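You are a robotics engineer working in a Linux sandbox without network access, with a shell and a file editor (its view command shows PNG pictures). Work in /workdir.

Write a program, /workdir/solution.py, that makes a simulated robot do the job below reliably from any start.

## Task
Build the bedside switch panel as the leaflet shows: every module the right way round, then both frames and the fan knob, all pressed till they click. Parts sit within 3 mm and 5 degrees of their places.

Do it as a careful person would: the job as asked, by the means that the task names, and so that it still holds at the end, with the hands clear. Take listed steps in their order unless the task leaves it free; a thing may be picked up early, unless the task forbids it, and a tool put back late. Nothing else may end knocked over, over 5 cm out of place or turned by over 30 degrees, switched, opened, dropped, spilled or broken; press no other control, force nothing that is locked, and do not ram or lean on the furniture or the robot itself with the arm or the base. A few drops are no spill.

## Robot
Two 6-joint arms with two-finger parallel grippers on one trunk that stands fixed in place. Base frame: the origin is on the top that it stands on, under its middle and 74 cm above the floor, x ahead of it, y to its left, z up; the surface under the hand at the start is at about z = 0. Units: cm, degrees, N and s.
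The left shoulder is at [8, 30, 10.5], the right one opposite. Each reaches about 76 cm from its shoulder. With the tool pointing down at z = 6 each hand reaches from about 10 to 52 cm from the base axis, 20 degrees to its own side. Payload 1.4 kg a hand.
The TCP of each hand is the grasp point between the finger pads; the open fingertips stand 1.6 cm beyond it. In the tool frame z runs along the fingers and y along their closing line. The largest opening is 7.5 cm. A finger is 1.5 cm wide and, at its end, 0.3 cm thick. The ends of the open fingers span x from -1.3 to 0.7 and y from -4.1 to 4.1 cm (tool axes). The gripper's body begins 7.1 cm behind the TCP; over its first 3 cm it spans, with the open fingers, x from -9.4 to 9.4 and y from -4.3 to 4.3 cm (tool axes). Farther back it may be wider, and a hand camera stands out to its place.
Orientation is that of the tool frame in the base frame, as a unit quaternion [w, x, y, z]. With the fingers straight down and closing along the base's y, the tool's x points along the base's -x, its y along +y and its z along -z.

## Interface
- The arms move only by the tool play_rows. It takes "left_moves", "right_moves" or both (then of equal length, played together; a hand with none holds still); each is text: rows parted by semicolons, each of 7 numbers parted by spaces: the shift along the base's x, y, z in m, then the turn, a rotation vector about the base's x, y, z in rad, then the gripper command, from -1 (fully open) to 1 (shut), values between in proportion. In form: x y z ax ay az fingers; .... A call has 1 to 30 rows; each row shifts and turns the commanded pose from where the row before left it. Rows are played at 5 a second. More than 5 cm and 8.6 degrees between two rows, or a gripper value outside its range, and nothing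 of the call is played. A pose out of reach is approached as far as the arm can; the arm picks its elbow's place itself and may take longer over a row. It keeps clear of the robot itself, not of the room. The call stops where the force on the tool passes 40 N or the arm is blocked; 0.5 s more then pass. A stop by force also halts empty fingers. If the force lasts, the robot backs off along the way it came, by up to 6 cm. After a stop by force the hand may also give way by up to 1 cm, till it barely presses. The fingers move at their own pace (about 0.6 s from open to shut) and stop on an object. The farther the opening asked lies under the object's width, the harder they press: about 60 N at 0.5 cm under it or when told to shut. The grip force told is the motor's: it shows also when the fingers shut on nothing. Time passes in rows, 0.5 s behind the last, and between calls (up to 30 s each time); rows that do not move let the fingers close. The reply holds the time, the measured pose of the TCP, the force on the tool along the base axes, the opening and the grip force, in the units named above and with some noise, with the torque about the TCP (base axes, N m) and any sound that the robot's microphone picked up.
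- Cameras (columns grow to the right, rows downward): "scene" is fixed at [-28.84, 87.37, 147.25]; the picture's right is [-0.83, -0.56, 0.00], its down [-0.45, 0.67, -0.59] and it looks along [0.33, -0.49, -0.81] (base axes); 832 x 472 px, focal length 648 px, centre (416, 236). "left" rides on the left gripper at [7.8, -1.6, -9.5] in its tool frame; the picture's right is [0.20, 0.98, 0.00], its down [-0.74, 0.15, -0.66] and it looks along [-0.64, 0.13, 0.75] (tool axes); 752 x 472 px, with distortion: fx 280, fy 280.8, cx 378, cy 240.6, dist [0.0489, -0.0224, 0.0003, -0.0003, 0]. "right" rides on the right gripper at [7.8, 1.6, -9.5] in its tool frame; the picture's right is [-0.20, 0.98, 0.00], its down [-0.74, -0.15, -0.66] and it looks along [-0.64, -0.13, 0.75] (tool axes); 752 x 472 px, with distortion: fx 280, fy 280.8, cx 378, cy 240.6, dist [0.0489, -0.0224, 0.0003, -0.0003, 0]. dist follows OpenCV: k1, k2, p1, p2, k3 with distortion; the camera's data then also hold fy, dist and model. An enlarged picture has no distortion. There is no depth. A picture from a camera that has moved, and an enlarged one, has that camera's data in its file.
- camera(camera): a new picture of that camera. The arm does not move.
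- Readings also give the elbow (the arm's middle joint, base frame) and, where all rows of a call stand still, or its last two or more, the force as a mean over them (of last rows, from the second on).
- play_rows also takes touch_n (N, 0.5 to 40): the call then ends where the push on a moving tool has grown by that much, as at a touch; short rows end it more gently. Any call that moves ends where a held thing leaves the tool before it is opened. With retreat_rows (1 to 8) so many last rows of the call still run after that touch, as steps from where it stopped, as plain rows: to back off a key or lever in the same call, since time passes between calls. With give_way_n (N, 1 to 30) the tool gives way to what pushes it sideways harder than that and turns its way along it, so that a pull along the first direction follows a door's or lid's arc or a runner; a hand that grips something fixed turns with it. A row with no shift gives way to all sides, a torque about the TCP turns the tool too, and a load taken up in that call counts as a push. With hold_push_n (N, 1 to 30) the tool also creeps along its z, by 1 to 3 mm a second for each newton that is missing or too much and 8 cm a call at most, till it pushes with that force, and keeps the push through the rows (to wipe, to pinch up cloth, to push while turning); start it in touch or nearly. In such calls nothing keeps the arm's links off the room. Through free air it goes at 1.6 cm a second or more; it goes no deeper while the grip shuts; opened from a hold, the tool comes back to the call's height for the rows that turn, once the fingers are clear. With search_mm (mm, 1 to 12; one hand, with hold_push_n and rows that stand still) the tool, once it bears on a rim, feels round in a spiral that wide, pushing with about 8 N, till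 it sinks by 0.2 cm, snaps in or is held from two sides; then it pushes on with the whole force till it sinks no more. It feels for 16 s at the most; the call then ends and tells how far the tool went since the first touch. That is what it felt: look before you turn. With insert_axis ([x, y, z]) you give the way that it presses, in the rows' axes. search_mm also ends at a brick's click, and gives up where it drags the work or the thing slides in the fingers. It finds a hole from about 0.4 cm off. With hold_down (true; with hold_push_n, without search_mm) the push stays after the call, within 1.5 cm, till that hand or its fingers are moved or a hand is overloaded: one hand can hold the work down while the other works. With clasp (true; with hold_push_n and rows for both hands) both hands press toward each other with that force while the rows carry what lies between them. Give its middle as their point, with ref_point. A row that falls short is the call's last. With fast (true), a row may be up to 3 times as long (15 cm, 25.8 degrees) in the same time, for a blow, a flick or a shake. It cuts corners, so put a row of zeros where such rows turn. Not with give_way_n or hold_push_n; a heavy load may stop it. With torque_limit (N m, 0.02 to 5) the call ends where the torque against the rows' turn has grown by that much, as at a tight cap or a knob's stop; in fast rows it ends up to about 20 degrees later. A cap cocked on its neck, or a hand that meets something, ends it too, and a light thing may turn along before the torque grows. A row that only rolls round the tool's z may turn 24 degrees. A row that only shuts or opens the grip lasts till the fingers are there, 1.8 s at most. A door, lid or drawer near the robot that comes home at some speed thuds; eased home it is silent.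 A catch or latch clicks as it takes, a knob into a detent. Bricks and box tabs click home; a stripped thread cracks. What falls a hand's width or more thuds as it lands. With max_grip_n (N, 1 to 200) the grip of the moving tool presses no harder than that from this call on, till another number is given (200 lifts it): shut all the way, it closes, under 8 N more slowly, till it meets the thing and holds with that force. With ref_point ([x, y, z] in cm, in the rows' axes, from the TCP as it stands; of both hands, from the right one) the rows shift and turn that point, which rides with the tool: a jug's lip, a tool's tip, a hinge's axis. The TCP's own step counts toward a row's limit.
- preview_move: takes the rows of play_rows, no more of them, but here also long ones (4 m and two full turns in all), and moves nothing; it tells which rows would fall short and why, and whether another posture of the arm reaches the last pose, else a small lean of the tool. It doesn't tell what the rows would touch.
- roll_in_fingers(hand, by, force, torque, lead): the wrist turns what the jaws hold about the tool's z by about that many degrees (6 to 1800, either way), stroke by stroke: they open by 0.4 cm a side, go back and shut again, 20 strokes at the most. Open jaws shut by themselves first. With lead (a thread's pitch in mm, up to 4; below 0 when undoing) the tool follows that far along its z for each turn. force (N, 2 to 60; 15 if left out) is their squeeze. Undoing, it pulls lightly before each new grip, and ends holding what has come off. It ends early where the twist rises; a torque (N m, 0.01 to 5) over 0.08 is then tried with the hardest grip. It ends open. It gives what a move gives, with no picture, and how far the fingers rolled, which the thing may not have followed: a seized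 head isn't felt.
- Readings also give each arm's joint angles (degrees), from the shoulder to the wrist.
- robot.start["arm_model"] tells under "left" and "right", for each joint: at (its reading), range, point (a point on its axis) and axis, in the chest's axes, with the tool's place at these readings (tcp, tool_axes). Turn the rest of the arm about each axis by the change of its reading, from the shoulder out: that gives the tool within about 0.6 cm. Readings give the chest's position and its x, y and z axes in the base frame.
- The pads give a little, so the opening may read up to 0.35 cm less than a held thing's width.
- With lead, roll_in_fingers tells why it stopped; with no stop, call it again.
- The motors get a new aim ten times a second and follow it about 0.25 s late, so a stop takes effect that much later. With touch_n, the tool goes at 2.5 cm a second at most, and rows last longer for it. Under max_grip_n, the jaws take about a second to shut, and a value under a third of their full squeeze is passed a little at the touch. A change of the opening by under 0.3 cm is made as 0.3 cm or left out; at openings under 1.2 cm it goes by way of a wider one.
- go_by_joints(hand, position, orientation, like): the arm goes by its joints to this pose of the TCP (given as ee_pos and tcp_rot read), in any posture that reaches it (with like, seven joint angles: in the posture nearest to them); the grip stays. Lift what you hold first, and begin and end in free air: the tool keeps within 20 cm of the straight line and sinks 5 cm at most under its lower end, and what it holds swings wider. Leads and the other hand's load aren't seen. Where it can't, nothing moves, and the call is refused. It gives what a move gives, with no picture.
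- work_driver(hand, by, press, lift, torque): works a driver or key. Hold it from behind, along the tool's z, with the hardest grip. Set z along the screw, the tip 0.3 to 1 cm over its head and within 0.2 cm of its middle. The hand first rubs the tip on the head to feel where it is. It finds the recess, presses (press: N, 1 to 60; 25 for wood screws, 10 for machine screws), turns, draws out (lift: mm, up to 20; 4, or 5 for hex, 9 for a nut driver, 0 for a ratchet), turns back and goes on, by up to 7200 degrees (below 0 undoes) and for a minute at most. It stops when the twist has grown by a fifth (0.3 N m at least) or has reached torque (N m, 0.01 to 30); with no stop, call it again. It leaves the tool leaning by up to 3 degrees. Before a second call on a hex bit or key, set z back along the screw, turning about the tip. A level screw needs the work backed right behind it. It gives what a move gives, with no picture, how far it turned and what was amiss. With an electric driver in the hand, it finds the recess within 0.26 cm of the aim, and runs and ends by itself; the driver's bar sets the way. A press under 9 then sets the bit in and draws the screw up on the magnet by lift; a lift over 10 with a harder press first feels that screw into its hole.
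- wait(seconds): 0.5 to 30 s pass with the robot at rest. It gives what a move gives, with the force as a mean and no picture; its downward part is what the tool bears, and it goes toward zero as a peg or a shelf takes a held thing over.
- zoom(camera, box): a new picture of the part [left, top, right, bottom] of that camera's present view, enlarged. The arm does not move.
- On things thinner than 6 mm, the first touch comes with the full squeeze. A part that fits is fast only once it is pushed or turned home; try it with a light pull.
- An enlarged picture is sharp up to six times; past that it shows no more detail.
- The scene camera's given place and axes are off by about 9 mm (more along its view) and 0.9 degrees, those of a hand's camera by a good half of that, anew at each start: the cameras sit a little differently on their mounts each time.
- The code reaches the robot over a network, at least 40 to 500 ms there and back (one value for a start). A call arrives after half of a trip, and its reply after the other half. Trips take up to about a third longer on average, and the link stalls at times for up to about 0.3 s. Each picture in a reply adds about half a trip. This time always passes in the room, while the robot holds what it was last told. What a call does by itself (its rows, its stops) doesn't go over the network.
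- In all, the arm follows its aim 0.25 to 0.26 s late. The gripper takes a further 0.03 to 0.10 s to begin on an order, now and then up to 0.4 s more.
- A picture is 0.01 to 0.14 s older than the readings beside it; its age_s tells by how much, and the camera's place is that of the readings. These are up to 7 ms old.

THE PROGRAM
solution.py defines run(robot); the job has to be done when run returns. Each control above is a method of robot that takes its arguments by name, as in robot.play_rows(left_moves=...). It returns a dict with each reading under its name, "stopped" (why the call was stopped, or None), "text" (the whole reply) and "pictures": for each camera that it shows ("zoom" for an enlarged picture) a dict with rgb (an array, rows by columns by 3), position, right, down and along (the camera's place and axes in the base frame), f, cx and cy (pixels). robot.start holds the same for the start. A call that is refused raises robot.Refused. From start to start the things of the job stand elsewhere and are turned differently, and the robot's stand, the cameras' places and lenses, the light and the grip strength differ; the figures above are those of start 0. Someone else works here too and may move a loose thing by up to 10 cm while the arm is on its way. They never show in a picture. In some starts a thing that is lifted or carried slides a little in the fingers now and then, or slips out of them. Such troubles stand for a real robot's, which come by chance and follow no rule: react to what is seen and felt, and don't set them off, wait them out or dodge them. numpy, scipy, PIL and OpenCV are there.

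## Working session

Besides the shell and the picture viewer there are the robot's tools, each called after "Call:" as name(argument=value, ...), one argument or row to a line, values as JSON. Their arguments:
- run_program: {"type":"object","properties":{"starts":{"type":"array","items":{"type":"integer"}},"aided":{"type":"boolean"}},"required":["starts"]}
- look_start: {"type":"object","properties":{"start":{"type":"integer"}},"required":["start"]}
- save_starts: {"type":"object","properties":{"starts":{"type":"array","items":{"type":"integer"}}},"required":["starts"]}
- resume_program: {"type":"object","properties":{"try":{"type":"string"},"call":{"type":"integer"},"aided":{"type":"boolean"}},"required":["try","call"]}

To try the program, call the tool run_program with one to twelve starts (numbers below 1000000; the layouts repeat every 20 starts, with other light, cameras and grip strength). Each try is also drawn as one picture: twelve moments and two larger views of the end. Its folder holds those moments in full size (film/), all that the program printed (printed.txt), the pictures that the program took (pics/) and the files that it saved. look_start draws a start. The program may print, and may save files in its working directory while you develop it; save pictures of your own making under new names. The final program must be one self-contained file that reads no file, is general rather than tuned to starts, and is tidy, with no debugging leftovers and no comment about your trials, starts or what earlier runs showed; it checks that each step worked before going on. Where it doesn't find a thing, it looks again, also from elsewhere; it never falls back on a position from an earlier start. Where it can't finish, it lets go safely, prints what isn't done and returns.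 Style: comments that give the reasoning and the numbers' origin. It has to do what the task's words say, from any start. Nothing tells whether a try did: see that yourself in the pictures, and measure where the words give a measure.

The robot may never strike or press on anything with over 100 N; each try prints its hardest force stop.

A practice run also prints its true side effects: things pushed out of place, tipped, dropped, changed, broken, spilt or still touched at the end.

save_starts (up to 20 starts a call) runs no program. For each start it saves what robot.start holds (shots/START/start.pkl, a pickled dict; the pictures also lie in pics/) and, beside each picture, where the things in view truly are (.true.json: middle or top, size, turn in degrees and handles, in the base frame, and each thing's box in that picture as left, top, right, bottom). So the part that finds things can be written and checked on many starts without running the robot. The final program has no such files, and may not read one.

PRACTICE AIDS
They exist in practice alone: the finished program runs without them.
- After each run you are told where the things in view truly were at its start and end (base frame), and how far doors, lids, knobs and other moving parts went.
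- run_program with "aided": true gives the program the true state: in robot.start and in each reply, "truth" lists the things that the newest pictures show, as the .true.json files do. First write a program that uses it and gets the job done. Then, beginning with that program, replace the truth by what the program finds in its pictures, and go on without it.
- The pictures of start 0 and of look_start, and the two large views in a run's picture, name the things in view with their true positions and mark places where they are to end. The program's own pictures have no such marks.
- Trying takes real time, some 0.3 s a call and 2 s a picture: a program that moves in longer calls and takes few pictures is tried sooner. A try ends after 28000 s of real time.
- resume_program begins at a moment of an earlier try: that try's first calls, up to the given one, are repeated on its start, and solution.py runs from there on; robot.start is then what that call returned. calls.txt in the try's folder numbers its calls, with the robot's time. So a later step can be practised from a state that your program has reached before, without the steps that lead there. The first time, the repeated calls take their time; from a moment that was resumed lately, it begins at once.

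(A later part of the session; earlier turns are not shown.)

```bash
cd /workdir && cat src/p6*.py src/p7*.py
```

```text
# ---------------------------------------------------------------- keeping clear of things

def hand_points(opening):
    """Points on the hand in the tool's axes: those near the fingertips, and the rest.

    The outline is measured in pictures that one hand took of the other.
    """
    def slices(depths, count):
        outer = np.interp(depths, FINGER_OUTLINE[:4, Z], FINGER_OUTLINE[:4, Y])
        rear = np.interp(depths, (-5.3, -4.3, -2.6, TIP), (-9.5, -6.5, -4.6, -0.6))
        points = [(x, y, z) for z, thick, back in zip(depths, outer, rear)
                  for x in np.linspace(back, 0.6, count) for y in (0, thick)]
        return np.concatenate(both_fingers(np.array(points), opening))

    across = np.linspace(-4.3, 4.3, 7)
    rail = [(x, y, -6.3) for x in np.linspace(-9.6, 0.7, 6) for y in across] + [(-9.6, y, -8.8) for y in across]
    motor = [(x, 0, z) for x in (-7.2, -1.6) for z in (-11, -13.5, -16)]
    camera = [(x, y, z) for x, z in ((8.9, -9.3), (10.2, -10.9), (8.2, -12.6)) for y in (-2.9, -1.6, -0.3)]
    return slices([TIP, 0.9, 0.2, -0.5, -1.2, -1.9], 3), np.r_[slices([-3.0, -4.3, -5.3], 5), rail, motor], np.array(camera)


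class Ground:
    """How high everything on the table stands, as maps that are grown by three margins."""

    CELL, CORNER, SIZE = 0.2, np.array([-15.0, -66.0]), (450, 660)
    # Beside and above things: for the fingertips, which go by a close look; for the rest of the hand;
    # and for the wrist and forearm, which are taken as points on their axes.
    MARGINS = ((0.2, 0.1), (0.6, 0.5), (4.6, 4.6))

    def __init__(self, things):
        x, y = np.indices(self.SIZE) * self.CELL + self.CORNER[:, None, None]
        heights = np.zeros(self.SIZE, np.float32)
        # The robot's own mast and arm bases, as the scene camera shows them.
        heights[(abs(x - 6) < 4) & (abs(abs(y) - 30) < 10.5)] = 1
        heights[np.hypot(x - 6, abs(y) - 30) < 6] = 13
        heights[np.hypot(x, y) < 5.5] = 7
        heights[np.hypot(x, y) < 3.5] = 60
        boards = [thing.middle for thing in things if thing.shape is BOARD]
        # The leaflet stands behind the boards and leans away at 54 degrees; a wall runs along their right.
        foot = min((middle[X] for middle in boards), default=24.0) + 14.5
        heights = np.maximum(heights, 1.4 * (x - foot), dtype=np.float32)
        heights[y < min((middle[Y] for middle in boards), default=-15.0) - 36] = 60
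        for thing in things:
            for corners in apply(thing.T, thing.shape.corners).reshape(-1, 8, 3):
                cover = np.zeros(self.SIZE, np.uint8)
                cv2.fillConvexPoly(cover, cv2.convexHull(np.stack(self.cells(corners)[::-1], 1)), 1)
                heights[cover > 0] = np.maximum(heights[cover > 0], corners[:, Z].max())
        self.heights = heights
        self.maps = [cv2.dilate(heights, cv2.getStructuringElement(cv2.MORPH_ELLIPSE, (2 * round(beside / self.CELL) + 1,) * 2))
                     + above for beside, above in self.MARGINS]

    def cells(self, points):
        return tuple(np.clip((points[..., k] - self.CORNER[k]) / self.CELL + 0.5, 0, self.SIZE[k] - 1).astype(np.int32)
                     for k in (X, Y))

    def room(self, points, margin):
        """How far the lowest of the points stays over the map, for each set of points."""
        return (points[..., Z] - self.maps[margin][self.cells(points)]).min(-1)

    def room_for_hand(self, hand, T, opening):
        tips, body, camera = hand_points(opening)
        body = np.r_[body, camera * [1, SIDE[hand], 1]]
        _, elbow, pitch, roll, _ = (link[..., :3, 3] for link in links(hand, inverse(hand, T)))
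        arm = np.stack([elbow, (elbow + pitch) / 2, pitch, (pitch + roll) / 2, roll], -2)
        T = T.astype(np.float32)
        tips, body = apply(T, tips.astype(np.float32)), apply(T, body.astype(np.float32))
        across = (body[..., Y] * SIDE[hand]).min(-1) + 25  # beyond that the other arm waits
        return np.min([self.room(tips, 0), self.room(body, 1), self.room(arm, 2), across], axis=0)


# ---------------------------------------------------------------- moving an arm

class Link:
    """The robot, its latest readings, and the sounds heard so far."""

    def __init__(self, robot):
        self.robot, self.reading, self.sounds = robot, robot.start, ""

    def play(self, hand, rows, **options):
        """Plays rows in as many calls as they take. Tells why it was stopped, if it was."""
        for first in range(0, len(rows), 30):
            text = "; ".join(" ".join(f"{value:.5f}" for value in row) for row in rows[first:first + 30])
            self.reading = self.robot.play_rows(**{hand + "_moves": text}, **options)
            self.sounds += str(self.reading.get("heard") or "")
            if self.reading["stopped"]:
                break
        return self.reading["stopped"]

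    def latched(self):
        """Whether a latch took since the sounds were last cleared, and has not let go again."""
        return max(self.sounds.rfind("snap"), self.sounds.rfind("click")) > self.sounds.rfind("pop")


class Arm:
    """One arm, moved in true poses of its tool."""

    TOUCH = 10  # N; the joints' friction alone changes the force read by up to about 8

    def __init__(self, link, hand):
        self.link, self.hand = link, hand
        self.grip = -1.0
        self.part, self.hold, self.width = None, None, None  # what it holds, its pose from the tool, its width
        told = View(link.reading["pictures"][hand], hand, FULL_OPENING).told
        self.calibration = Calibration(hand, self.read, inv(self.read) @ told)

    def reading(self, name):
        return self.link.reading[f"{self.hand}_{name}"]

    @property
    def read(self):
        w, *xyz = self.reading("tcp_rot")
        return pose(Rotation.from_quat([*xyz, w]).as_matrix(), self.reading("ee_pos"))

    @property
    def T(self):
        return self.calibration.true(self.read)

    @property
    def opening(self):
        return self.reading("grip_width")

    @property
    def holds(self):
        """Whether the fingers are as far apart as the part is wide; the pads give up to 0.35 cm."""
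        return self.part is not None and -0.45 < self.opening - self.width < 0.3

    def set_opening(self, opening):
        """From the next rows on; 0 shuts the fingers with their whole force."""
        self.grip = 1 - 2 * min(opening, FULL_OPENING) / FULL_OPENING

    def rows(self, stops, step=4.5):
        """Rows that lead by the joints from where the arm is through the stops (joint angles).

        They count from the reading, so whatever the arm trails its aim by stays as it is.
        """
        stops = np.array([inverse(self.hand, self.read), *stops])
        fine = np.concatenate([np.linspace(a, b, int(4 * abs(b - a).max()) + 2) for a, b in zip(stops, stops[1:])])
        distance, angle = apart(forward(self.hand, fine[:-1]), forward(self.hand, fine[1:]))
        progress = np.r_[0, np.cumsum(np.maximum(distance / step, angle / 8.0))]  # under 8.6 degrees a row
        marks = np.linspace(0, progress[-1], int(progress[-1]) + 2)
        poses = forward(self.hand, np.stack([np.interp(marks, progress, joint) for joint in fine.T], -1))
        turns = Rotation.from_matrix(poses[1:, :3, :3] @ np.swapaxes(poses[:-1, :3, :3], 1, 2)).as_rotvec()
        return [[*(way / 100), *turn, self.grip] for way, turn in zip(np.diff(poses[:, :3, 3], axis=0), turns)]

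    def still(self, count):
        return [[0.0] * 6 + [self.grip]] * count

    def play(self, rows, **options):
        return self.link.play(self.hand, rows, **options)

    def line(self, *goals, step=2.5):
        """Rows for straight lines through true poses."""
        stops = []
        for A, B in zip((self.T, *goals), goals):
            way = gap(A, B)
            stops += [A @ nudge(way * part) for part in np.linspace(0, 1, int(np.linalg.norm(way[:3])) + 2)[1:]]
        return self.rows(np.clip(self.calibration.joints(np.array(stops)), LOWEST, HIGHEST), step)

    def route(self, goal, ground):
        """Stops that lead to a true pose clear of the ground, the shoulder lifting the hand over things."""
        ends = self.calibration.joints(np.array([self.T, goal]))
        opening = max(self.opening, FULL_OPENING * (1 - self.grip) / 2)
        best = -np.inf, None
        for lifts in sorted(itertools.product((0, 3, 6, 10, 15, 22), repeat=2), key=sum):
            lifted = ends - np.outer(lifts, np.eye(6)[1])
            T = self.calibration.true(forward(self.hand, np.linspace(*lifted, 30)))
            room = ground.room_for_hand(self.hand, T, opening).min()
            if self.part:
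                room = min(room, ground.room(apply(T @ self.hold, self.part.shape.points), 1).min())
            best = max(best, (room, [*lifted, ends[1]]), key=lambda option: option[0])
            if room > 0.5:  # the arm cuts corners by about that much
                break
        return np.clip(best[1], LOWEST, HIGHEST)

    def travel(self, goal, ground):
        """Goes to a true pose. Tells whether it got there."""
        for _ in range(2):
            if self.play(self.rows(self.route(goal, ground))):
                return False
            distance, angle = apart(self.T, goal)
            if distance < 0.8 and angle < 4:
                return True
        return False

    def rise(self, height, pause=0):
        """Goes straight up, after some rows for the fingers. An aim that lay too deep takes a second go."""
        goal = shift(z=height) @ self.T
        self.play(self.still(pause) + self.line(goal))
        for _ in range(2):
            if goal[Z, 3] - self.T[Z, 3] > 0.6:
                self.play(self.line(goal))

    def lower(self, goal):
        """Feels its way down to a true pose, and rests there without pressing. Gives the height still left."""
        for _ in range(4):
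            before = self.T[Z, 3]
            stopped = self.play(self.line(goal, step=0.5), touch_n=self.TOUCH)
            left = self.T[Z, 3] - goal[Z, 3]
            if not stopped and left > 0.4:  # it bears on something, too lightly for a stop
                self.play([[0, 0, (left - 0.2) / 100, 0, 0, 0, self.grip]])
            # Friction may pass for a touch; what stops the tool twice at one height is real.
            if not stopped or left < 0.6 or before - self.T[Z, 3] < 0.2:
                break
        return left

    def downward(self):
        """Straight down, in the axes that the robot takes for true."""
        return self.read[:3, :3] @ self.T[:3, :3].T @ -UP

    def press(self, most):
        """Presses down, 4 N harder each time, till a latch takes; then eases off. Tells whether one did.

        The joints give about a radian for 100 N m, so the force is set by how deep the aim lies. They
        also let the tool tip, which would lever the part out of its latch; each step takes that back.
        """
        straight, q = self.read, inverse(self.hand, self.read)
        levers = [np.linalg.norm((straight - link)[:2, 3]) for link in links(self.hand, q)[:2]]
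        step = self.downward() * 4 * np.square(levers).sum() / 100 / 100 / 100
        total = np.zeros(6)
        for _ in range(int(most / 4)):
            back = Rotation.from_matrix(straight[:3, :3] @ self.read[:3, :3].T).as_rotvec()
            row = np.r_[step, np.clip(0.7 * back, -0.02, 0.02)]
            total += row
            if self.play([[*row, self.grip]]):
                return self.link.latched()  # a stop eases off by itself
            if self.link.latched():
                break
        self.play([[*(-total / 3), self.grip]] * 3)
        return self.link.latched()

    def feel_for_hole(self):
        """Lets the robot search round the spot. Tells whether the part sank or caught."""
        return bool(self.play(self.still(5), hold_push_n=10, search_mm=4, insert_axis=self.downward().tolist()))

    def look(self, points=None):
        """A picture from the hand's camera; with points, enlarged as far as keeps them in it."""
        if points is None:
            picture = self.link.robot.camera(camera=self.hand)["pictures"][self.hand]
        else:
            wide = View(self.link.robot.start["pictures"][self.hand], self.hand, self.opening)
            wide.T = self.T @ self.calibration.seat
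            pixels, full = wide.project(points), np.array(wide.rgb.shape[1::-1])
            low, high = np.clip([pixels.min(0), pixels.max(0)], 0, full)
            size = full * np.clip(((high - low) / full).max(), 0.3, 1.0)
            corner = np.clip((low + high - size) / 2, 0, full - size)
            frame = [int(value) for value in (*corner, *(corner + size))]
            picture = self.link.robot.zoom(camera=self.hand, box=frame)["pictures"]["zoom"]
        view = View(picture, self.hand, self.opening)
        if self.calibration.white is not None:
            self.calibration.prepare(view)
        return view


# ---------------------------------------------------------------- choosing grasps
# Half of the modules lie on their sides, and neither hand reaches every slot or turns every way. So
# a part may have to be put down and taken anew on its way; the planner finds the cheapest such chain.

PLAY = 1.1  # how much wider than a part the fingers open round it
HOVER = 4.3  # from here a module's foot clears its neighbours' caps by a centimetre


class Grasps:
    """Ways to hold a shape: poses of the tool in its axes, with their widths and costs.

    `last` marks those with which the part can be put in: by its ends, as the row has no room beside it.
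    """

    def __init__(self, entries):
        self.poses, self.width, self.cost, self.last = map(np.array, zip(*entries))


def grasps_of(shape, all_ways):
    """Grasps at every lean round the closing lines that suit a shape; with `all_ways` also awkward ones."""
    width, length, _ = np.ptp(shape.corners, axis=0)
    cap = (0, 0, -0.5)
    if shape is KNOB:
        lines = [(spin(Z, yaw), (0, 0, -0.8), 2 * KNOB_RADIUS, 0, True) for yaw in range(0, 180, 15)]
    elif shape is FRAME:
        lines = [(np.eye(4), (0, 0, -0.35), length, 0, True)]
    else:
        lines = [(np.eye(4), cap, length, 0, True)]
        if all_ways or shape is not SINGLE:
            lines.append((spin(Z, 90), cap, width, 0.3, False))
        if all_ways and shape is not REGULATOR:
            lines.append((spin(X, 90), (0, 0, -MODULE_HEIGHT / 2), MODULE_HEIGHT, 0.5, False))
    entries = []
    for (axes, centre, across, cost, last), lean, flip in itertools.product(lines, np.arange(-180, 180, 5.0), (0, 180)):
        # From above the pads end short of a cap's lower edge, to stay clear of the panel; from the side they go deeper.
        past = 0.25 + 0.35 * np.sin(np.radians(lean)) ** 2 if abs(lean) <= 130 else 0.15
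        grasp = shift(*centre) @ axes @ spin(Y, 180 - lean) @ spin(Z, flip) @ shift(z=past - TIP)
        entries.append((grasp, across, cost, last and abs(lean) <= 45))
    return Grasps(entries)


def grasp_costs(arm, ground, places, grasps, spare):
    """What it costs to hold a part at each place with each grasp; endless where the arm can't.

    `spare` is how many degrees every joint must have left.
    """
    costs = np.full((len(places), len(grasps.poses)), np.inf)
    sink = places[:, Z] @ grasps.poses[:, :, Z].T
    level = places[:, Z] @ grasps.poses[:, :, Y].T
    away = np.hypot(*(places[:, :2, 3] - arm_root(arm.hand)[:2]).T)[:, None]
    i, j = np.nonzero((sink < -0.5) & (abs(level) < 0.55) & (away > 8) & (away < 64))
    T = places[i] @ grasps.poses[j]
    left = leeway(arm.calibration.rough_joints(T))
    i, j, T, left = (part[left > spare] for part in (i, j, T, left))
    left = np.minimum(left, leeway(arm.calibration.rough_joints(shift(z=HOVER) @ T)) + 1)
    room = np.full(len(T), -1.0)
    for width in np.unique(grasps.width):
        index = np.flatnonzero((grasps.width[j] == width) & (left > spare))
        for chunk in np.array_split(index, len(index) // 3000 + 1):
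            room[chunk] = ground.room_for_hand(arm.hand, T[chunk], width + PLAY)
    lean = np.degrees(np.arccos(np.minimum(-sink[i, j], 1)))
    cost = grasps.cost[j] + (lean / 60) ** 2 + 0.5 * np.exp(-left / 4) + 0.4 * np.exp(-np.maximum(room, 0) / 0.3)
    costs[i, j] = np.where(room > 0, cost, np.inf)
    return costs


def free_spots(ground, shape):
    """Spots on the table and the boards where a shape has level room all round, some 5 cm apart."""
    reach = np.linalg.norm((shape.corners - shape.middle)[:, :2], axis=1).max() + 0.7
    disc = cv2.getStructuringElement(cv2.MORPH_ELLIPSE, (2 * round(reach / Ground.CELL) + 1,) * 2)
    flat = (cv2.dilate(ground.heights, disc) == cv2.erode(ground.heights, disc)) & (ground.heights < BOARD_TOP + 0.05)
    openness = ndimage.distance_transform_edt(ground.heights < BOARD_TOP + 0.05) * flat
    x, y = np.indices(Ground.SIZE) * Ground.CELL + Ground.CORNER[:, None, None]
    openness[(x < 5) | (abs(y) > 42)] = 0  # stay well in from the table's edges
    spots = []
    while openness.max() > 0:
        best = np.unravel_index(openness.argmax(), Ground.SIZE)
        spots.append((x[best], y[best], ground.heights[best]))
        openness[np.hypot(x - x[best], y - y[best]) < 4] = 0
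    return np.array(spots).reshape(-1, 3)


def free_places(ground, part):
    """Poses in which a part can be put down: upright, or on its side if it has to be turned over."""
    turns = [np.eye(4)]
    if part.T[Z, Z] < 0.5 and part.shape not in (FRAME, KNOB):
        turns += [spin(Y, LYING), spin(Y, -LYING)]
    yaws = spin(Z, np.arange(0, 360, 90.0 if part.shape is KNOB else 30.0))
    spots = shift(*free_spots(ground, part.shape).T)
    return (spots[:, None, None] @ yaws[:, None] @ [lay(part.shape, turn) for turn in turns]).reshape(-1, 4, 4)


class Step:
    """One pick and place: which arm, its grasp and that grasp's width, where to, and whether that is the goal."""

    def __init__(self, cost, arm, grasp, width, place, last):
        self.cost, self.arm, self.grasp, self.width, self.place, self.last = cost, arm, grasp, width, place, last


def plan(arms, ground, part, goals, all_ways=False):
    """The first step of the cheapest way to bring a part to one of the goals, or None."""
    grasps, goals = grasps_of(part.shape, all_ways), np.array(goals)

    def costs(places, spare):
        return np.concatenate([grasp_costs(arm, ground, places, grasps, spare) for arm in arms], axis=1)

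    def step(total, place, last):
        best = total.argmin()
        arm, grasp = divmod(best, len(grasps.poses))
        return Step(total[best], arms[arm], grasps.poses[grasp], grasps.width[grasp], place[best], last)

    take = costs(part.T[None], 2.0)[0]
    # Leaning counts the more where the part is pressed in.
    put = costs(goals, 3.0) * 4 + np.tile(np.where(grasps.last, 0, np.inf), len(arms))
    best = step(take + put.min(0), goals[put.argmin(0)], True)
    extra = 2.0  # the cost of putting a part down and taking it anew
    if best.cost > take.min() + put.min() + extra:
        places = free_places(ground, part)
        hold = costs(places, 5.0)
        detour = sum(np.linalg.norm(places[:, :3, 3] - end[:3, 3], axis=1) for end in (part.T, goals[0])) / 100
        onward = put.min(0)
        for _ in range(3):
            via = hold + ((hold + onward).min(1) + detour + extra)[:, None]
            onward = via.min(0)
            best = min(best, step(take + onward, places[via.argmin(0)], False), key=lambda option: option.cost)
    return best if np.isfinite(best.cost) else None


def plan_aside(arms, ground, part, grasps, held, away_from):
    """The cheapest step that puts a part down anywhere 9 cm or more from a point, or None."""
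    places = free_places(ground, part)
    places = places[np.linalg.norm(places[:, :3, 3] - away_from, axis=1) > 9]
    steps = []
    for arm in arms if len(places) else ():
        total = grasp_costs(arm, ground, places, grasps, 3.0) + (places[:, Z, Z] < 0.5)[:, None]
        total += np.linalg.norm(places[:, :3, 3] - part.middle, axis=1)[:, None] / 50
        if not held:
            total += grasp_costs(arm, ground, part.T[None], grasps, 2.0)
        place, grasp = np.unravel_index(total.argmin(), total.shape)
        if np.isfinite(total.min()):
            steps.append(Step(total.min(), arm, grasps.poses[grasp], grasps.width[grasp], places[place], False))
    return min(steps, key=lambda step: step.cost, default=None)
```

```bash
cd /workdir && cat src/p8*.py dev/rec.py dev/hooks.py
```

```text
# ---------------------------------------------------------------- the job

# Where the left tool goes to look round (x, y, yaw, lean), about as high as its wrist lets it look down.
# Between them these views show every spot of its half of the table at least twice, and the panel thrice.
LOOKOUTS = [(30, 32, -60, 5), (34, 23, -45, 5), (34, 11, -45, 10), (30, 8, -105, 10), (26, 8, -90, 5),
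            (18, 14, -15, 5), (22, 11, 15, 5), (28, 32, 45, 5), (28, 38, 60, 5)]
WAITING = (24, 35, 0, 5)

# Every part's seat on the panel, in the leaflet's order; a cap ends on the rim, a frame on the panel.
SEATS = [(kind, shift(u * PITCH, v * ROW, RIM + CAP_HEIGHT + 0.03)) for kind, u, v, _ in SLOTS]
SEATS += [("frame", shift(0, v * ROW, FRAME_HEIGHT + 0.04)) for v in (1, -1)] + [("knob", shift(0, ROW, 3.2))]
ENTRY = {"frame": 1.4, "knob": 1.0}  # how high over its seat a part begins to go in; a module, by its body
CLOSE_REACHES = (0.6, 0.4, 0.25, 0.15, 0.1)


def lookout(hand, x, y, yaw, lean):
    return tool_pose((x, y * SIDE[hand], 17), yaw * SIDE[hand], lean)


def around(shape, T, margin):
    """Points that frame a shape with a margin, for an enlarged picture."""
    return (apply(T, shape.corners)[:, None] + margin * np.r_[np.eye(3)[:2], -np.eye(3)[:2]]).reshape(-1, 3)


class Job:
    def __init__(self, robot):
        self.link = Link(robot)
        self.arms = {hand: Arm(self.link, hand) for hand in SIDE}
        self.working = None  # the arm that is not waiting at its side
        self.panel, self.boards, self.parts = None, {}, []
        self.fitted, self.open_seats = [], list(SEATS)

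    # ------------------------------------------------------------ knowing where things are

    @property
    def bases(self):
        return [self.panel, *self.boards.values()]

    def others(self, part=None):
        """All things that stand on the table, but for one."""
        held = [arm.part for arm in self.arms.values()]
        return [thing for thing in self.bases + self.parts if thing is not part and thing not in held]

    def missing(self):
        names = [kind for kind, _ in self.open_seats]
        for part in self.parts:
            names.remove(part.kind)
        return names

    def first_survey(self):
        """Looks round with both hands, and calibrates them on what they see. Tells whether that worked."""
        views = []
        for hand, arm in self.arms.items():
            for place in LOOKOUTS:
                arm.play(arm.rows([inverse(hand, lookout(hand, *place))]))
                views.append(arm.look())
            arm.play(arm.rows([inverse(hand, lookout(hand, *WAITING))]))
        landmarks = calibrate({hand: arm.calibration for hand, arm in self.arms.items()}, views)
        if landmarks:
            self.panel, *boards = landmarks
            self.boards = dict(zip(SIDE, boards))
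            self.add_parts(views, SIDE, False)
        return bool(landmarks)

    def survey(self, hands, fallen=False):
        """Looks round anew on the sides of these hands, as something is not where it was."""
        views = []
        for arm in sorted((self.arms[hand] for hand in hands), key=lambda arm: arm is not self.working):
            self.use(arm)
            if not arm.part:
                arm.set_opening(FULL_OPENING)
            ground = Ground(self.others())
            for place in LOOKOUTS:
                arm.travel(lookout(arm.hand, *place), ground)
                views.append(arm.look())
        close = near(views, self.panel.middle)
        yaws = heading(self.panel.T[:3, X]) + np.arange(-60, 61, 3.0)
        poses = search(PANEL, shift(z=PANEL_TOP), close, (self.panel.T[:2, 3] - 15, self.panel.T[:2, 3] + 15), yaws, 0.25, 8)
        found = best_fit(self.panel.shape, poses + [self.panel.T], close, [], (0.8, 0.5, 0.3, 0.2), (0.6, 0.1, 0.3, 2))
        self.panel.T = level(found.T, PANEL_TOP)
        self.boards.update({hand: find_board(views, hand, self.panel) for hand in hands})
        self.add_parts(views, hands, fallen)

    def add_parts(self, views, hands, fallen):
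        """Puts what the views show of the hands' sides in the place of what was known of them."""
        area = ((3, -52 if "right" in hands else -4), (52, 52 if "left" in hands else 4))
        held = [arm.part for arm in self.arms.values()]
        self.parts = [part for part in self.parts if part in held or not area[0][Y] < part.middle[Y] < area[1][Y]]
        self.parts += find_parts(views, area, self.missing(), self.others(), self.bases, False)
        if fallen and self.missing():
            self.parts += find_parts(views, area, self.missing(), self.others(), self.bases, True)

    def survey_near(self, point, fallen=False):
        """A thing is moved by 10 cm at the most, so from further out it stays on its side."""
        self.survey([hand for hand in SIDE if point[Y] * SIDE[hand] > -10], fallen)

    def find_again(self, part, view):
        """Fits a loose part in a close view. Tells whether it is still there."""
        others = self.others(part)
        found = Fit(part.T)
        for x, y in ((0, 0), (0.6, 0), (-0.6, 0), (0, 0.6), (0, -0.6)):
            if found.score < 0.7:
                tried = refit(part.shape, shift(x, y) @ part.T, [view], others, self.bases, CLOSE_REACHES, 0.4, 3)
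                found = max(found, tried, key=lambda option: option.score * (option.count > 20))
        there = Thing(part.shape, found.T)
        self.note("again", view, part.kind, found, part.T)
        if found.score < 0.5 or colour_misfits(there, [part.kind], [view], others)[0] > 7:
            return False
        part.T = found.T
        read_mark(part, [view], others)
        return True

    def find_in_hand(self, arm, view):
        """Measures how the part sits in the fingers. Their pads leave it free to slide and tip in their plane."""
        def tried(x, z, lean, slide, tip):
            hold = shift(x, 0, TIP + z) @ spin(Y, lean) @ shift(z=-TIP) @ arm.hold
            axes = np.kron(np.eye(2), hold[:3, :3])
            slack = axes.T @ np.diag(np.square([slide, 0.1, slide, 0.4, tip, 0.4])) @ axes
            return fit(arm.part.shape, arm.T @ hold, [view], [], CLOSE_REACHES, slack)

        found = tried(0, 0, 0, 0.25, 0.6)
        # A dark foot before a dark slot may pass for a tipped one, so a slip has to fit clearly better.
        if found.score < 0.8:
            slips = [tried(x, z, lean, 0.5, 6) for x, z in ((0, 0), (0.5, 0), (-0.5, 0), (0, 0.5)) for lean in (0, -12, 12)]
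            slipped = max(slips, key=lambda option: option.score)
            if slipped.score > found.score + 0.08:
                found = slipped
        self.note("hand", view, arm.part.kind, found, arm.T @ arm.hold)
        if found.score > 0.45:
            arm.hold = inv(arm.T) @ found.T
        arm.part.T = arm.T @ arm.hold

    def find_panel_again(self, arm, view):
        """The panel's pose as this view has it, or None if it is not where it was."""
        def tried(step):
            T = self.panel.T @ shift(step * PITCH)
            return fit(self.panel.shape, T, [view], [arm.part], CLOSE_REACHES, slack_of(T, 0.4, 0.2, 0.5, 1))

        # Moved by just a pitch it would still fit in part, so these places are tried too.
        found, *shifted = map(tried, (0, -1, 1))
        self.note("panel", view, "panel", found, self.panel.T, [round(other.score, 2) for other in shifted])
        if found.score < 0.55 or found.count < 30 or found.score < max(other.score for other in shifted) - 0.03:
            return None
        self.panel.T = level(found.T, PANEL_TOP)
        return found.T

    def note(self, *args):
        pass

    # ------------------------------------------------------------ handling a part

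    def use(self, arm):
        """Only one arm works at a time; the other one waits at its side."""
        if self.working not in (None, arm):
            self.working.travel(lookout(self.working.hand, *WAITING), Ground(self.others()))
        self.working = arm

    def let_go(self, arm):
        if arm.part:
            arm.part.T = arm.T @ arm.hold
        arm.part = None
        arm.set_opening(max(arm.opening, arm.width) + PLAY)
        arm.rise(HOVER, pause=3)

    def lost(self, arm):
        """Tells whether the part has left the fingers, and then looks for it."""
        if arm.holds:
            return False
        self.parts.remove(arm.part)
        self.let_go(arm)
        self.survey(SIDE, fallen=True)
        return True

    def take(self, part, step):
        """Takes a part up. Tells whether the hand holds it; if not, what is known has been renewed."""
        arm, planned = step.arm, part.T
        self.use(arm)
        arm.set_opening(step.width + PLAY)
        arrived = arm.travel(shift(z=HOVER) @ part.T @ step.grasp, Ground(self.others()))
        if not arrived or not self.find_again(part, arm.look(around(part.shape, part.T, 2.0))):
            self.survey_near(part.middle, fallen=True)
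            return False
        distance, angle = apart(planned, part.T)
        if distance > 1.0 or angle > 8:  # moved, or the other way round: that needs a new plan
            return False
        goal = part.T @ step.grasp
        arm.play(arm.line(shift(z=HOVER - 1) @ goal))
        if arm.lower(goal) < 0.4:
            # The closing pads centre the part and square it; the rest of the tool's error stays in the hold.
            arm.part, arm.width = part, step.width
            arm.hold = inv(step.grasp @ nudge(gap(goal, arm.T) * [1, 0, 1, 0, 1, 0]))
            arm.set_opening(0)
            arm.play(arm.still(2))
            if arm.holds:
                arm.rise(HOVER)
                return not self.lost(arm)
        arm.width = step.width
        self.let_go(arm)
        self.survey_near(part.middle, fallen=True)
        return False

    def put_down(self, arm, place):
        """Puts the part down on a free place. Tells whether the hand is empty now."""
        part, goal = arm.part, place @ inv(arm.hold)
        arrived = arm.travel(shift(z=HOVER) @ goal, Ground(self.others()))
        if self.lost(arm):
            return True
        if arrived:
            self.find_in_hand(arm, arm.look(around(part.shape, arm.T @ arm.hold, 2.0)))
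            goal = place @ inv(arm.hold)
            # Aimed 0.5 cm too deep, so that it surely stands; it is in the way if it stops as much too high.
            if arm.lower(shift(z=-0.5) @ goal) < 1.1:
                self.let_go(arm)
                part.T = shift(z=place[Z, 3] - part.T[Z, 3]) @ part.T
                return True
            arm.rise(HOVER - 1)
        self.survey_near(place[:3, 3])
        return self.lost(arm)

    def put_aside(self, arm):
        """Empties the hand, on any free place that it reaches."""
        for _ in range(3):
            arm.part.T = arm.T @ arm.hold
            grasps = Grasps([(inv(arm.hold), arm.width, 0, False)])
            step = plan_aside([arm], Ground(self.others()), arm.part, grasps, True, self.panel.middle)
            if step is None or self.put_down(arm, step.place):
                break
        if arm.part:
            arm.lower(shift(z=-20) @ arm.T)
            self.let_go(arm)

    def put_in(self, arm, seat):
        """Presses the part into its seat on the panel. Tells whether it clicked; the hand ends empty."""
        part = arm.part
        entry = ENTRY.get(part.kind, MODULE_HEIGHT - CAP_HEIGHT)
        for _ in range(5):
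            arrived = arm.travel(shift(z=HOVER) @ self.panel.T @ seat @ inv(arm.hold), Ground(self.others()))
            if self.lost(arm):
                return False
            view = arm.look(np.r_[around(part.shape, arm.T @ arm.hold, 1.0), around(part.shape, self.panel.T @ seat, 4.0)])
            self.find_in_hand(arm, view)
            read_mark(part, [view], [])
            if not arrived or apart(part.T, self.panel.T @ seat)[1] > 30:
                break
            panel = self.find_panel_again(arm, view)
            if panel is None:
                self.survey([arm.hand])
                continue
            goal = panel @ seat @ inv(arm.hold)
            if leeway(arm.calibration.joints(goal)) < 0:
                break
            if self.guide_in(arm, goal, entry, panel[:3, X] * self.free_side(seat)):
                self.let_go(arm)
                if self.link.latched():
                    return True
                self.survey([arm.hand], fallen=True)
                return False
            arm.rise(goal[Z, 3] + HOVER - arm.T[Z, 3])
        if not self.lost(arm):
            self.put_aside(arm)
        return False

    def free_side(self, seat):
        """Which way along the row a module has no neighbour yet, if it has one on the other side."""
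        sides = [np.sign(seat[X, 3] - other[X, 3]) for _, other in self.fitted
                 if np.array_equal(seat[1:, 3], other[1:, 3]) and abs(seat[X, 3] - other[X, 3]) < 1.6 * PITCH]
        return np.sum(sides)

    def guide_in(self, arm, goal, entry, aside):
        """Lowers the part to its goal and presses it. Tells whether its latch took."""
        def height():
            return arm.T[Z, 3] - goal[Z, 3]

        # The joints trail their aims by a millimetre or two. Coming down in stages, each stage makes good
        # what the last one fell short by.
        self.link.sounds = ""
        arm.play(arm.line(shift(z=entry + 1.2) @ goal))
        for over in (0.7, 0.45, 0.3):
            arm.play(arm.line(shift(z=entry + over) @ goal))
            off = gap(goal @ arm.hold, arm.T @ arm.hold)
            self.note("off", off)
            if np.hypot(*off[:2]) < 0.06:
                break
        # Caps stand closer together than their bodies fit the slots, so a cap keeps to the free side.
        arm.lower(shift(z=entry - 1.0) @ goal)
        for _ in range(3):
            if height() < entry - 0.4:
                arm.lower(shift(*(0.2 * aside - 0.3 * UP)) @ goal)
            self.note("off", gap(goal @ arm.hold, arm.T @ arm.hold))
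            if self.link.latched() or height() < 0.5 or not arm.holds:
                break
            if not arm.feel_for_hole():
                return False
        if not self.link.latched() and height() < 0.5 and arm.holds:
            arm.press(36)
        self.note("off", gap(goal @ arm.hold, arm.T @ arm.hold))
        return self.link.latched()

    # ------------------------------------------------------------ the leaflet's steps

    def next_step(self, kind, seat):
        """The part of this kind that is easiest to bring to the seat, and the first step for it."""
        arms = list(self.arms.values())
        turns = (0,) if KINDS[kind].marks else KINDS[kind].turns
        goals = self.panel.T @ seat @ spin(Z, np.array(turns, float))
        parts = [part for part in self.parts if part.kind == kind]
        for all_ways in (False, True):
            steps = [(part, plan(arms, Ground(self.others(part)), part, goals, all_ways)) for part in parts]
            steps = [(part, step) for part, step in steps if step]
            if steps:
                return min(steps, key=lambda option: option[1].cost)
        # No finger gets round it: a neighbour has to make way.
        pairs = [(np.linalg.norm(part.middle - other.middle) - other.shape.radius, part, other)
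                 for part in parts for other in self.parts if other is not part]
        for distance, part, other in sorted(pairs, key=lambda pair: pair[0]):
            step = plan_aside(arms, Ground(self.others(other)), other, grasps_of(other.shape, True), False, part.middle)
            if step and distance < 10:
                return other, step
        return None, None

    def install(self, kind, seat):
        """Brings a part of this kind to its seat. Tells whether it clicked in."""
        searches = 0
        for _ in range(14):
            part, step = self.next_step(kind, seat)
            self.note("step", kind, part, step)
            if step is None:
                searches += 1
                if searches > 2:
                    break
                self.survey(SIDE, fallen=True)
            elif self.take(part, step):
                if not step.last:
                    if not self.put_down(step.arm, step.place):
                        self.put_aside(step.arm)
                elif self.put_in(step.arm, inv(self.panel.T) @ step.place):
                    self.parts.remove(part)
                    self.fitted.append((part.shape, seat))
                    self.panel.shape = panel_shape(self.fitted)
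                    return True
        return False

    def build(self):
        if not any(self.first_survey() for _ in range(3)):
            return
        while self.open_seats and self.install(*self.open_seats[0]):
            self.open_seats.pop(0)

    def clear_hands(self):
        if self.working:
            if self.working.part:
                self.put_aside(self.working)
            self.use(None)


def run(robot):
    job = Job(robot)
    try:
        job.build()
    except robot.Refused as refusal:
        print("A call was refused:", refusal)
    job.clear_hands()
    if job.open_seats:
        print("Not fitted:", ", ".join(kind for kind, _ in job.open_seats))
    else:
        print("All modules, both frames and the knob clicked in.")


# ---- dev only
import pickle, time, traceback, os
np.set_printoptions(precision=2, suppress=True, linewidth=200)
LOG = []
class Rec:
    def __init__(self, robot):
        self._r, self.start, self.n, self.truth, self.tag = robot, robot.start, 0, robot.start.get("truth"), ""
        self.Refused = robot.Refused
        self.last = robot.start
        self.loud = False
    def __getattr__(self, name):
        f = getattr(self._r, name)
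        def call(**kw):
            r = f(**kw); self.n += 1
            if r.get("truth"): self.truth = r["truth"]
            if "left_ee_pos" in r: self.last = r
            opts = " ".join("%s=%s" % (k[:5], v if not k.endswith("moves") else v.count(";") + 1) for k, v in kw.items() if k != "insert_axis")
            LOG.append(dict(n=self.n, name=name, kw=kw, tag=self.tag, reply=r, read=self.last))
            if name not in ("camera", "zoom"):
                h = "left" if "left_moves" in kw or kw.get("hand") == "left" else "right"
                extra = {k: v for k, v in r.items() if k not in self.start and k not in ("text", "stopped", "truth") and not k.startswith(("stop", "left joints", "right joints", "left_mean", "right_mean"))}
                if self.loud or r["stopped"] or extra:
                    print("    #%d t%.0f" % (self.n, r["time"]), opts, "p", r[h + "_ee_pos"], "F", r[h + "_wrist_force"], "w", r[h + "_grip_width"], r[h + "_grip_force"], (r["stopped"] or "").replace("stopped in ", "").replace(" hand", "")[:60], " ".join("%s: %s" % (k[-20:], str(v)[:70]) for k, v in extra.items()))
            return r
        return call

def _note(self, what, *a):
    R = self.link.robot
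    if what in ("again", "hand", "panel"):
        view, kind, found, before, *more = a
        print("  %s %.2f %d" % (what, found.score, found.count), gap(before, found.T), *more)
        LOG[-1].setdefault("things", []).append((kind, found.T)); LOG[-1]["view"] = view.T
        LOG[-1].setdefault("before", []).append(before); LOG[-1]["fitted"] = len(self.fitted)
    elif what == "off":
        print("  off", a[0], self.link.sounds)
    elif what == "step":
        kind, part, step = a
        ln = lambda T: round(np.degrees(np.arctan2(-T[2, 0], -T[2, 2])))
        if step is None: print("STEP", kind, "none"); return
        print("STEP #%d t%.0f" % (R.n, self.link.reading["time"]), kind, "(%s)" % part.kind, step.arm.hand, "IN" if step.last else "via", ln(part.T @ step.grasp), ln(step.place @ step.grasp), "w%.1f" % step.width, "sure" if part.sure else "?", part.middle, step.place[:3, 3], "c%.1f" % step.cost, flush=True)
        STATES[R.n] = dump_state(self)
Job.note = _note
STATES = {}
def dump_state(job):
    return dict(cal={h: (a.calibration.start, a.calibration.told_seat, a.calibration.finger_seat, a.calibration.errors.copy(), a.calibration.white, a.grip, a.width) for h, a in job.arms.items()},
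                working=job.working and job.working.hand, panel=job.panel.T, boards={h: b.T for h, b in job.boards.items()},
                parts=[(p.kind, p.T, p.sure) for p in job.parts], done=len(job.fitted))
def load_state(job, S):
    for h, a in job.arms.items():
        start, told, seat, errors, white, a.grip, a.width = S["cal"][h]
        c = a.calibration = Calibration(h, start, told); c.finger_seat, c.white = seat, white; c.set_errors(errors)
    job.working = job.arms.get(S["working"])
    job.fitted = [(KINDS[k].shape, s) for k, s in SEATS[:S["done"]]]; job.open_seats = SEATS[S["done"]:]
    job.panel = Thing(panel_shape(job.fitted), S["panel"], "panel"); job.boards = {h: Thing(BOARD, T, "board") for h, T in S["boards"].items()}
    job.parts = []
    for k, T, sure in S["parts"]:
        p = Thing(KINDS[k].shape, T, k); p.sure = sure; job.parts.append(p)
_add = Job.add_parts
def _add_parts(self, views, hands, fallen):
    t0 = time.process_time(); _add(self, views, hands, fallen)
    print("SURVEY #%d" % self.link.robot.n, list(hands), fallen, "%.0fs" % (time.process_time() - t0), "panel", self.panel.T[:2, 3], round(heading(self.panel.T[:3, 0]), 1), "missing", self.missing())
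    print("   ", " ".join("%s%.2f(%.0f,%.0f,t%.0f)" % (p.kind[:2], getattr(p, "merit", 0), *p.middle[:2], np.degrees(np.arccos(min(1, p.T[2, 2])))) for p in self.parts))
    pics = [e for e in LOG if e["name"] == "camera" and e["kw"]["camera"] != "scene"][-len(views):]
    for e, v in zip(pics, views): e["view"] = v.T; e["tag"] = "survey"; e["things"] = [(p.kind, p.T) for p in self.parts] + [("panel", self.panel.T)]; e["fitted"] = len(self.fitted)
Job.add_parts = _add_parts
_cal = calibrate
def calibrate(c, v):
    r = _cal(c, v)
    m, ag = getattr(calibrate, "info", ([], []))
    print("CALIB", r is not None, len(m), [ag.count(h) for h in SIDE], np.sort(m)[::-1][:4])
    return r
_run = run
def run(robot):
    R = Rec(robot)
    try:
        _run(R)
    except Exception:
        traceback.print_exc(file=__import__("sys").stdout)
    for e in LOG: e["reply"] = {k: v for k, v in e["reply"].items() if k != "text"}
    pickle.dump(dict(log=LOG, start=R.start, states=STATES), open("log.pkl", "wb"))
```

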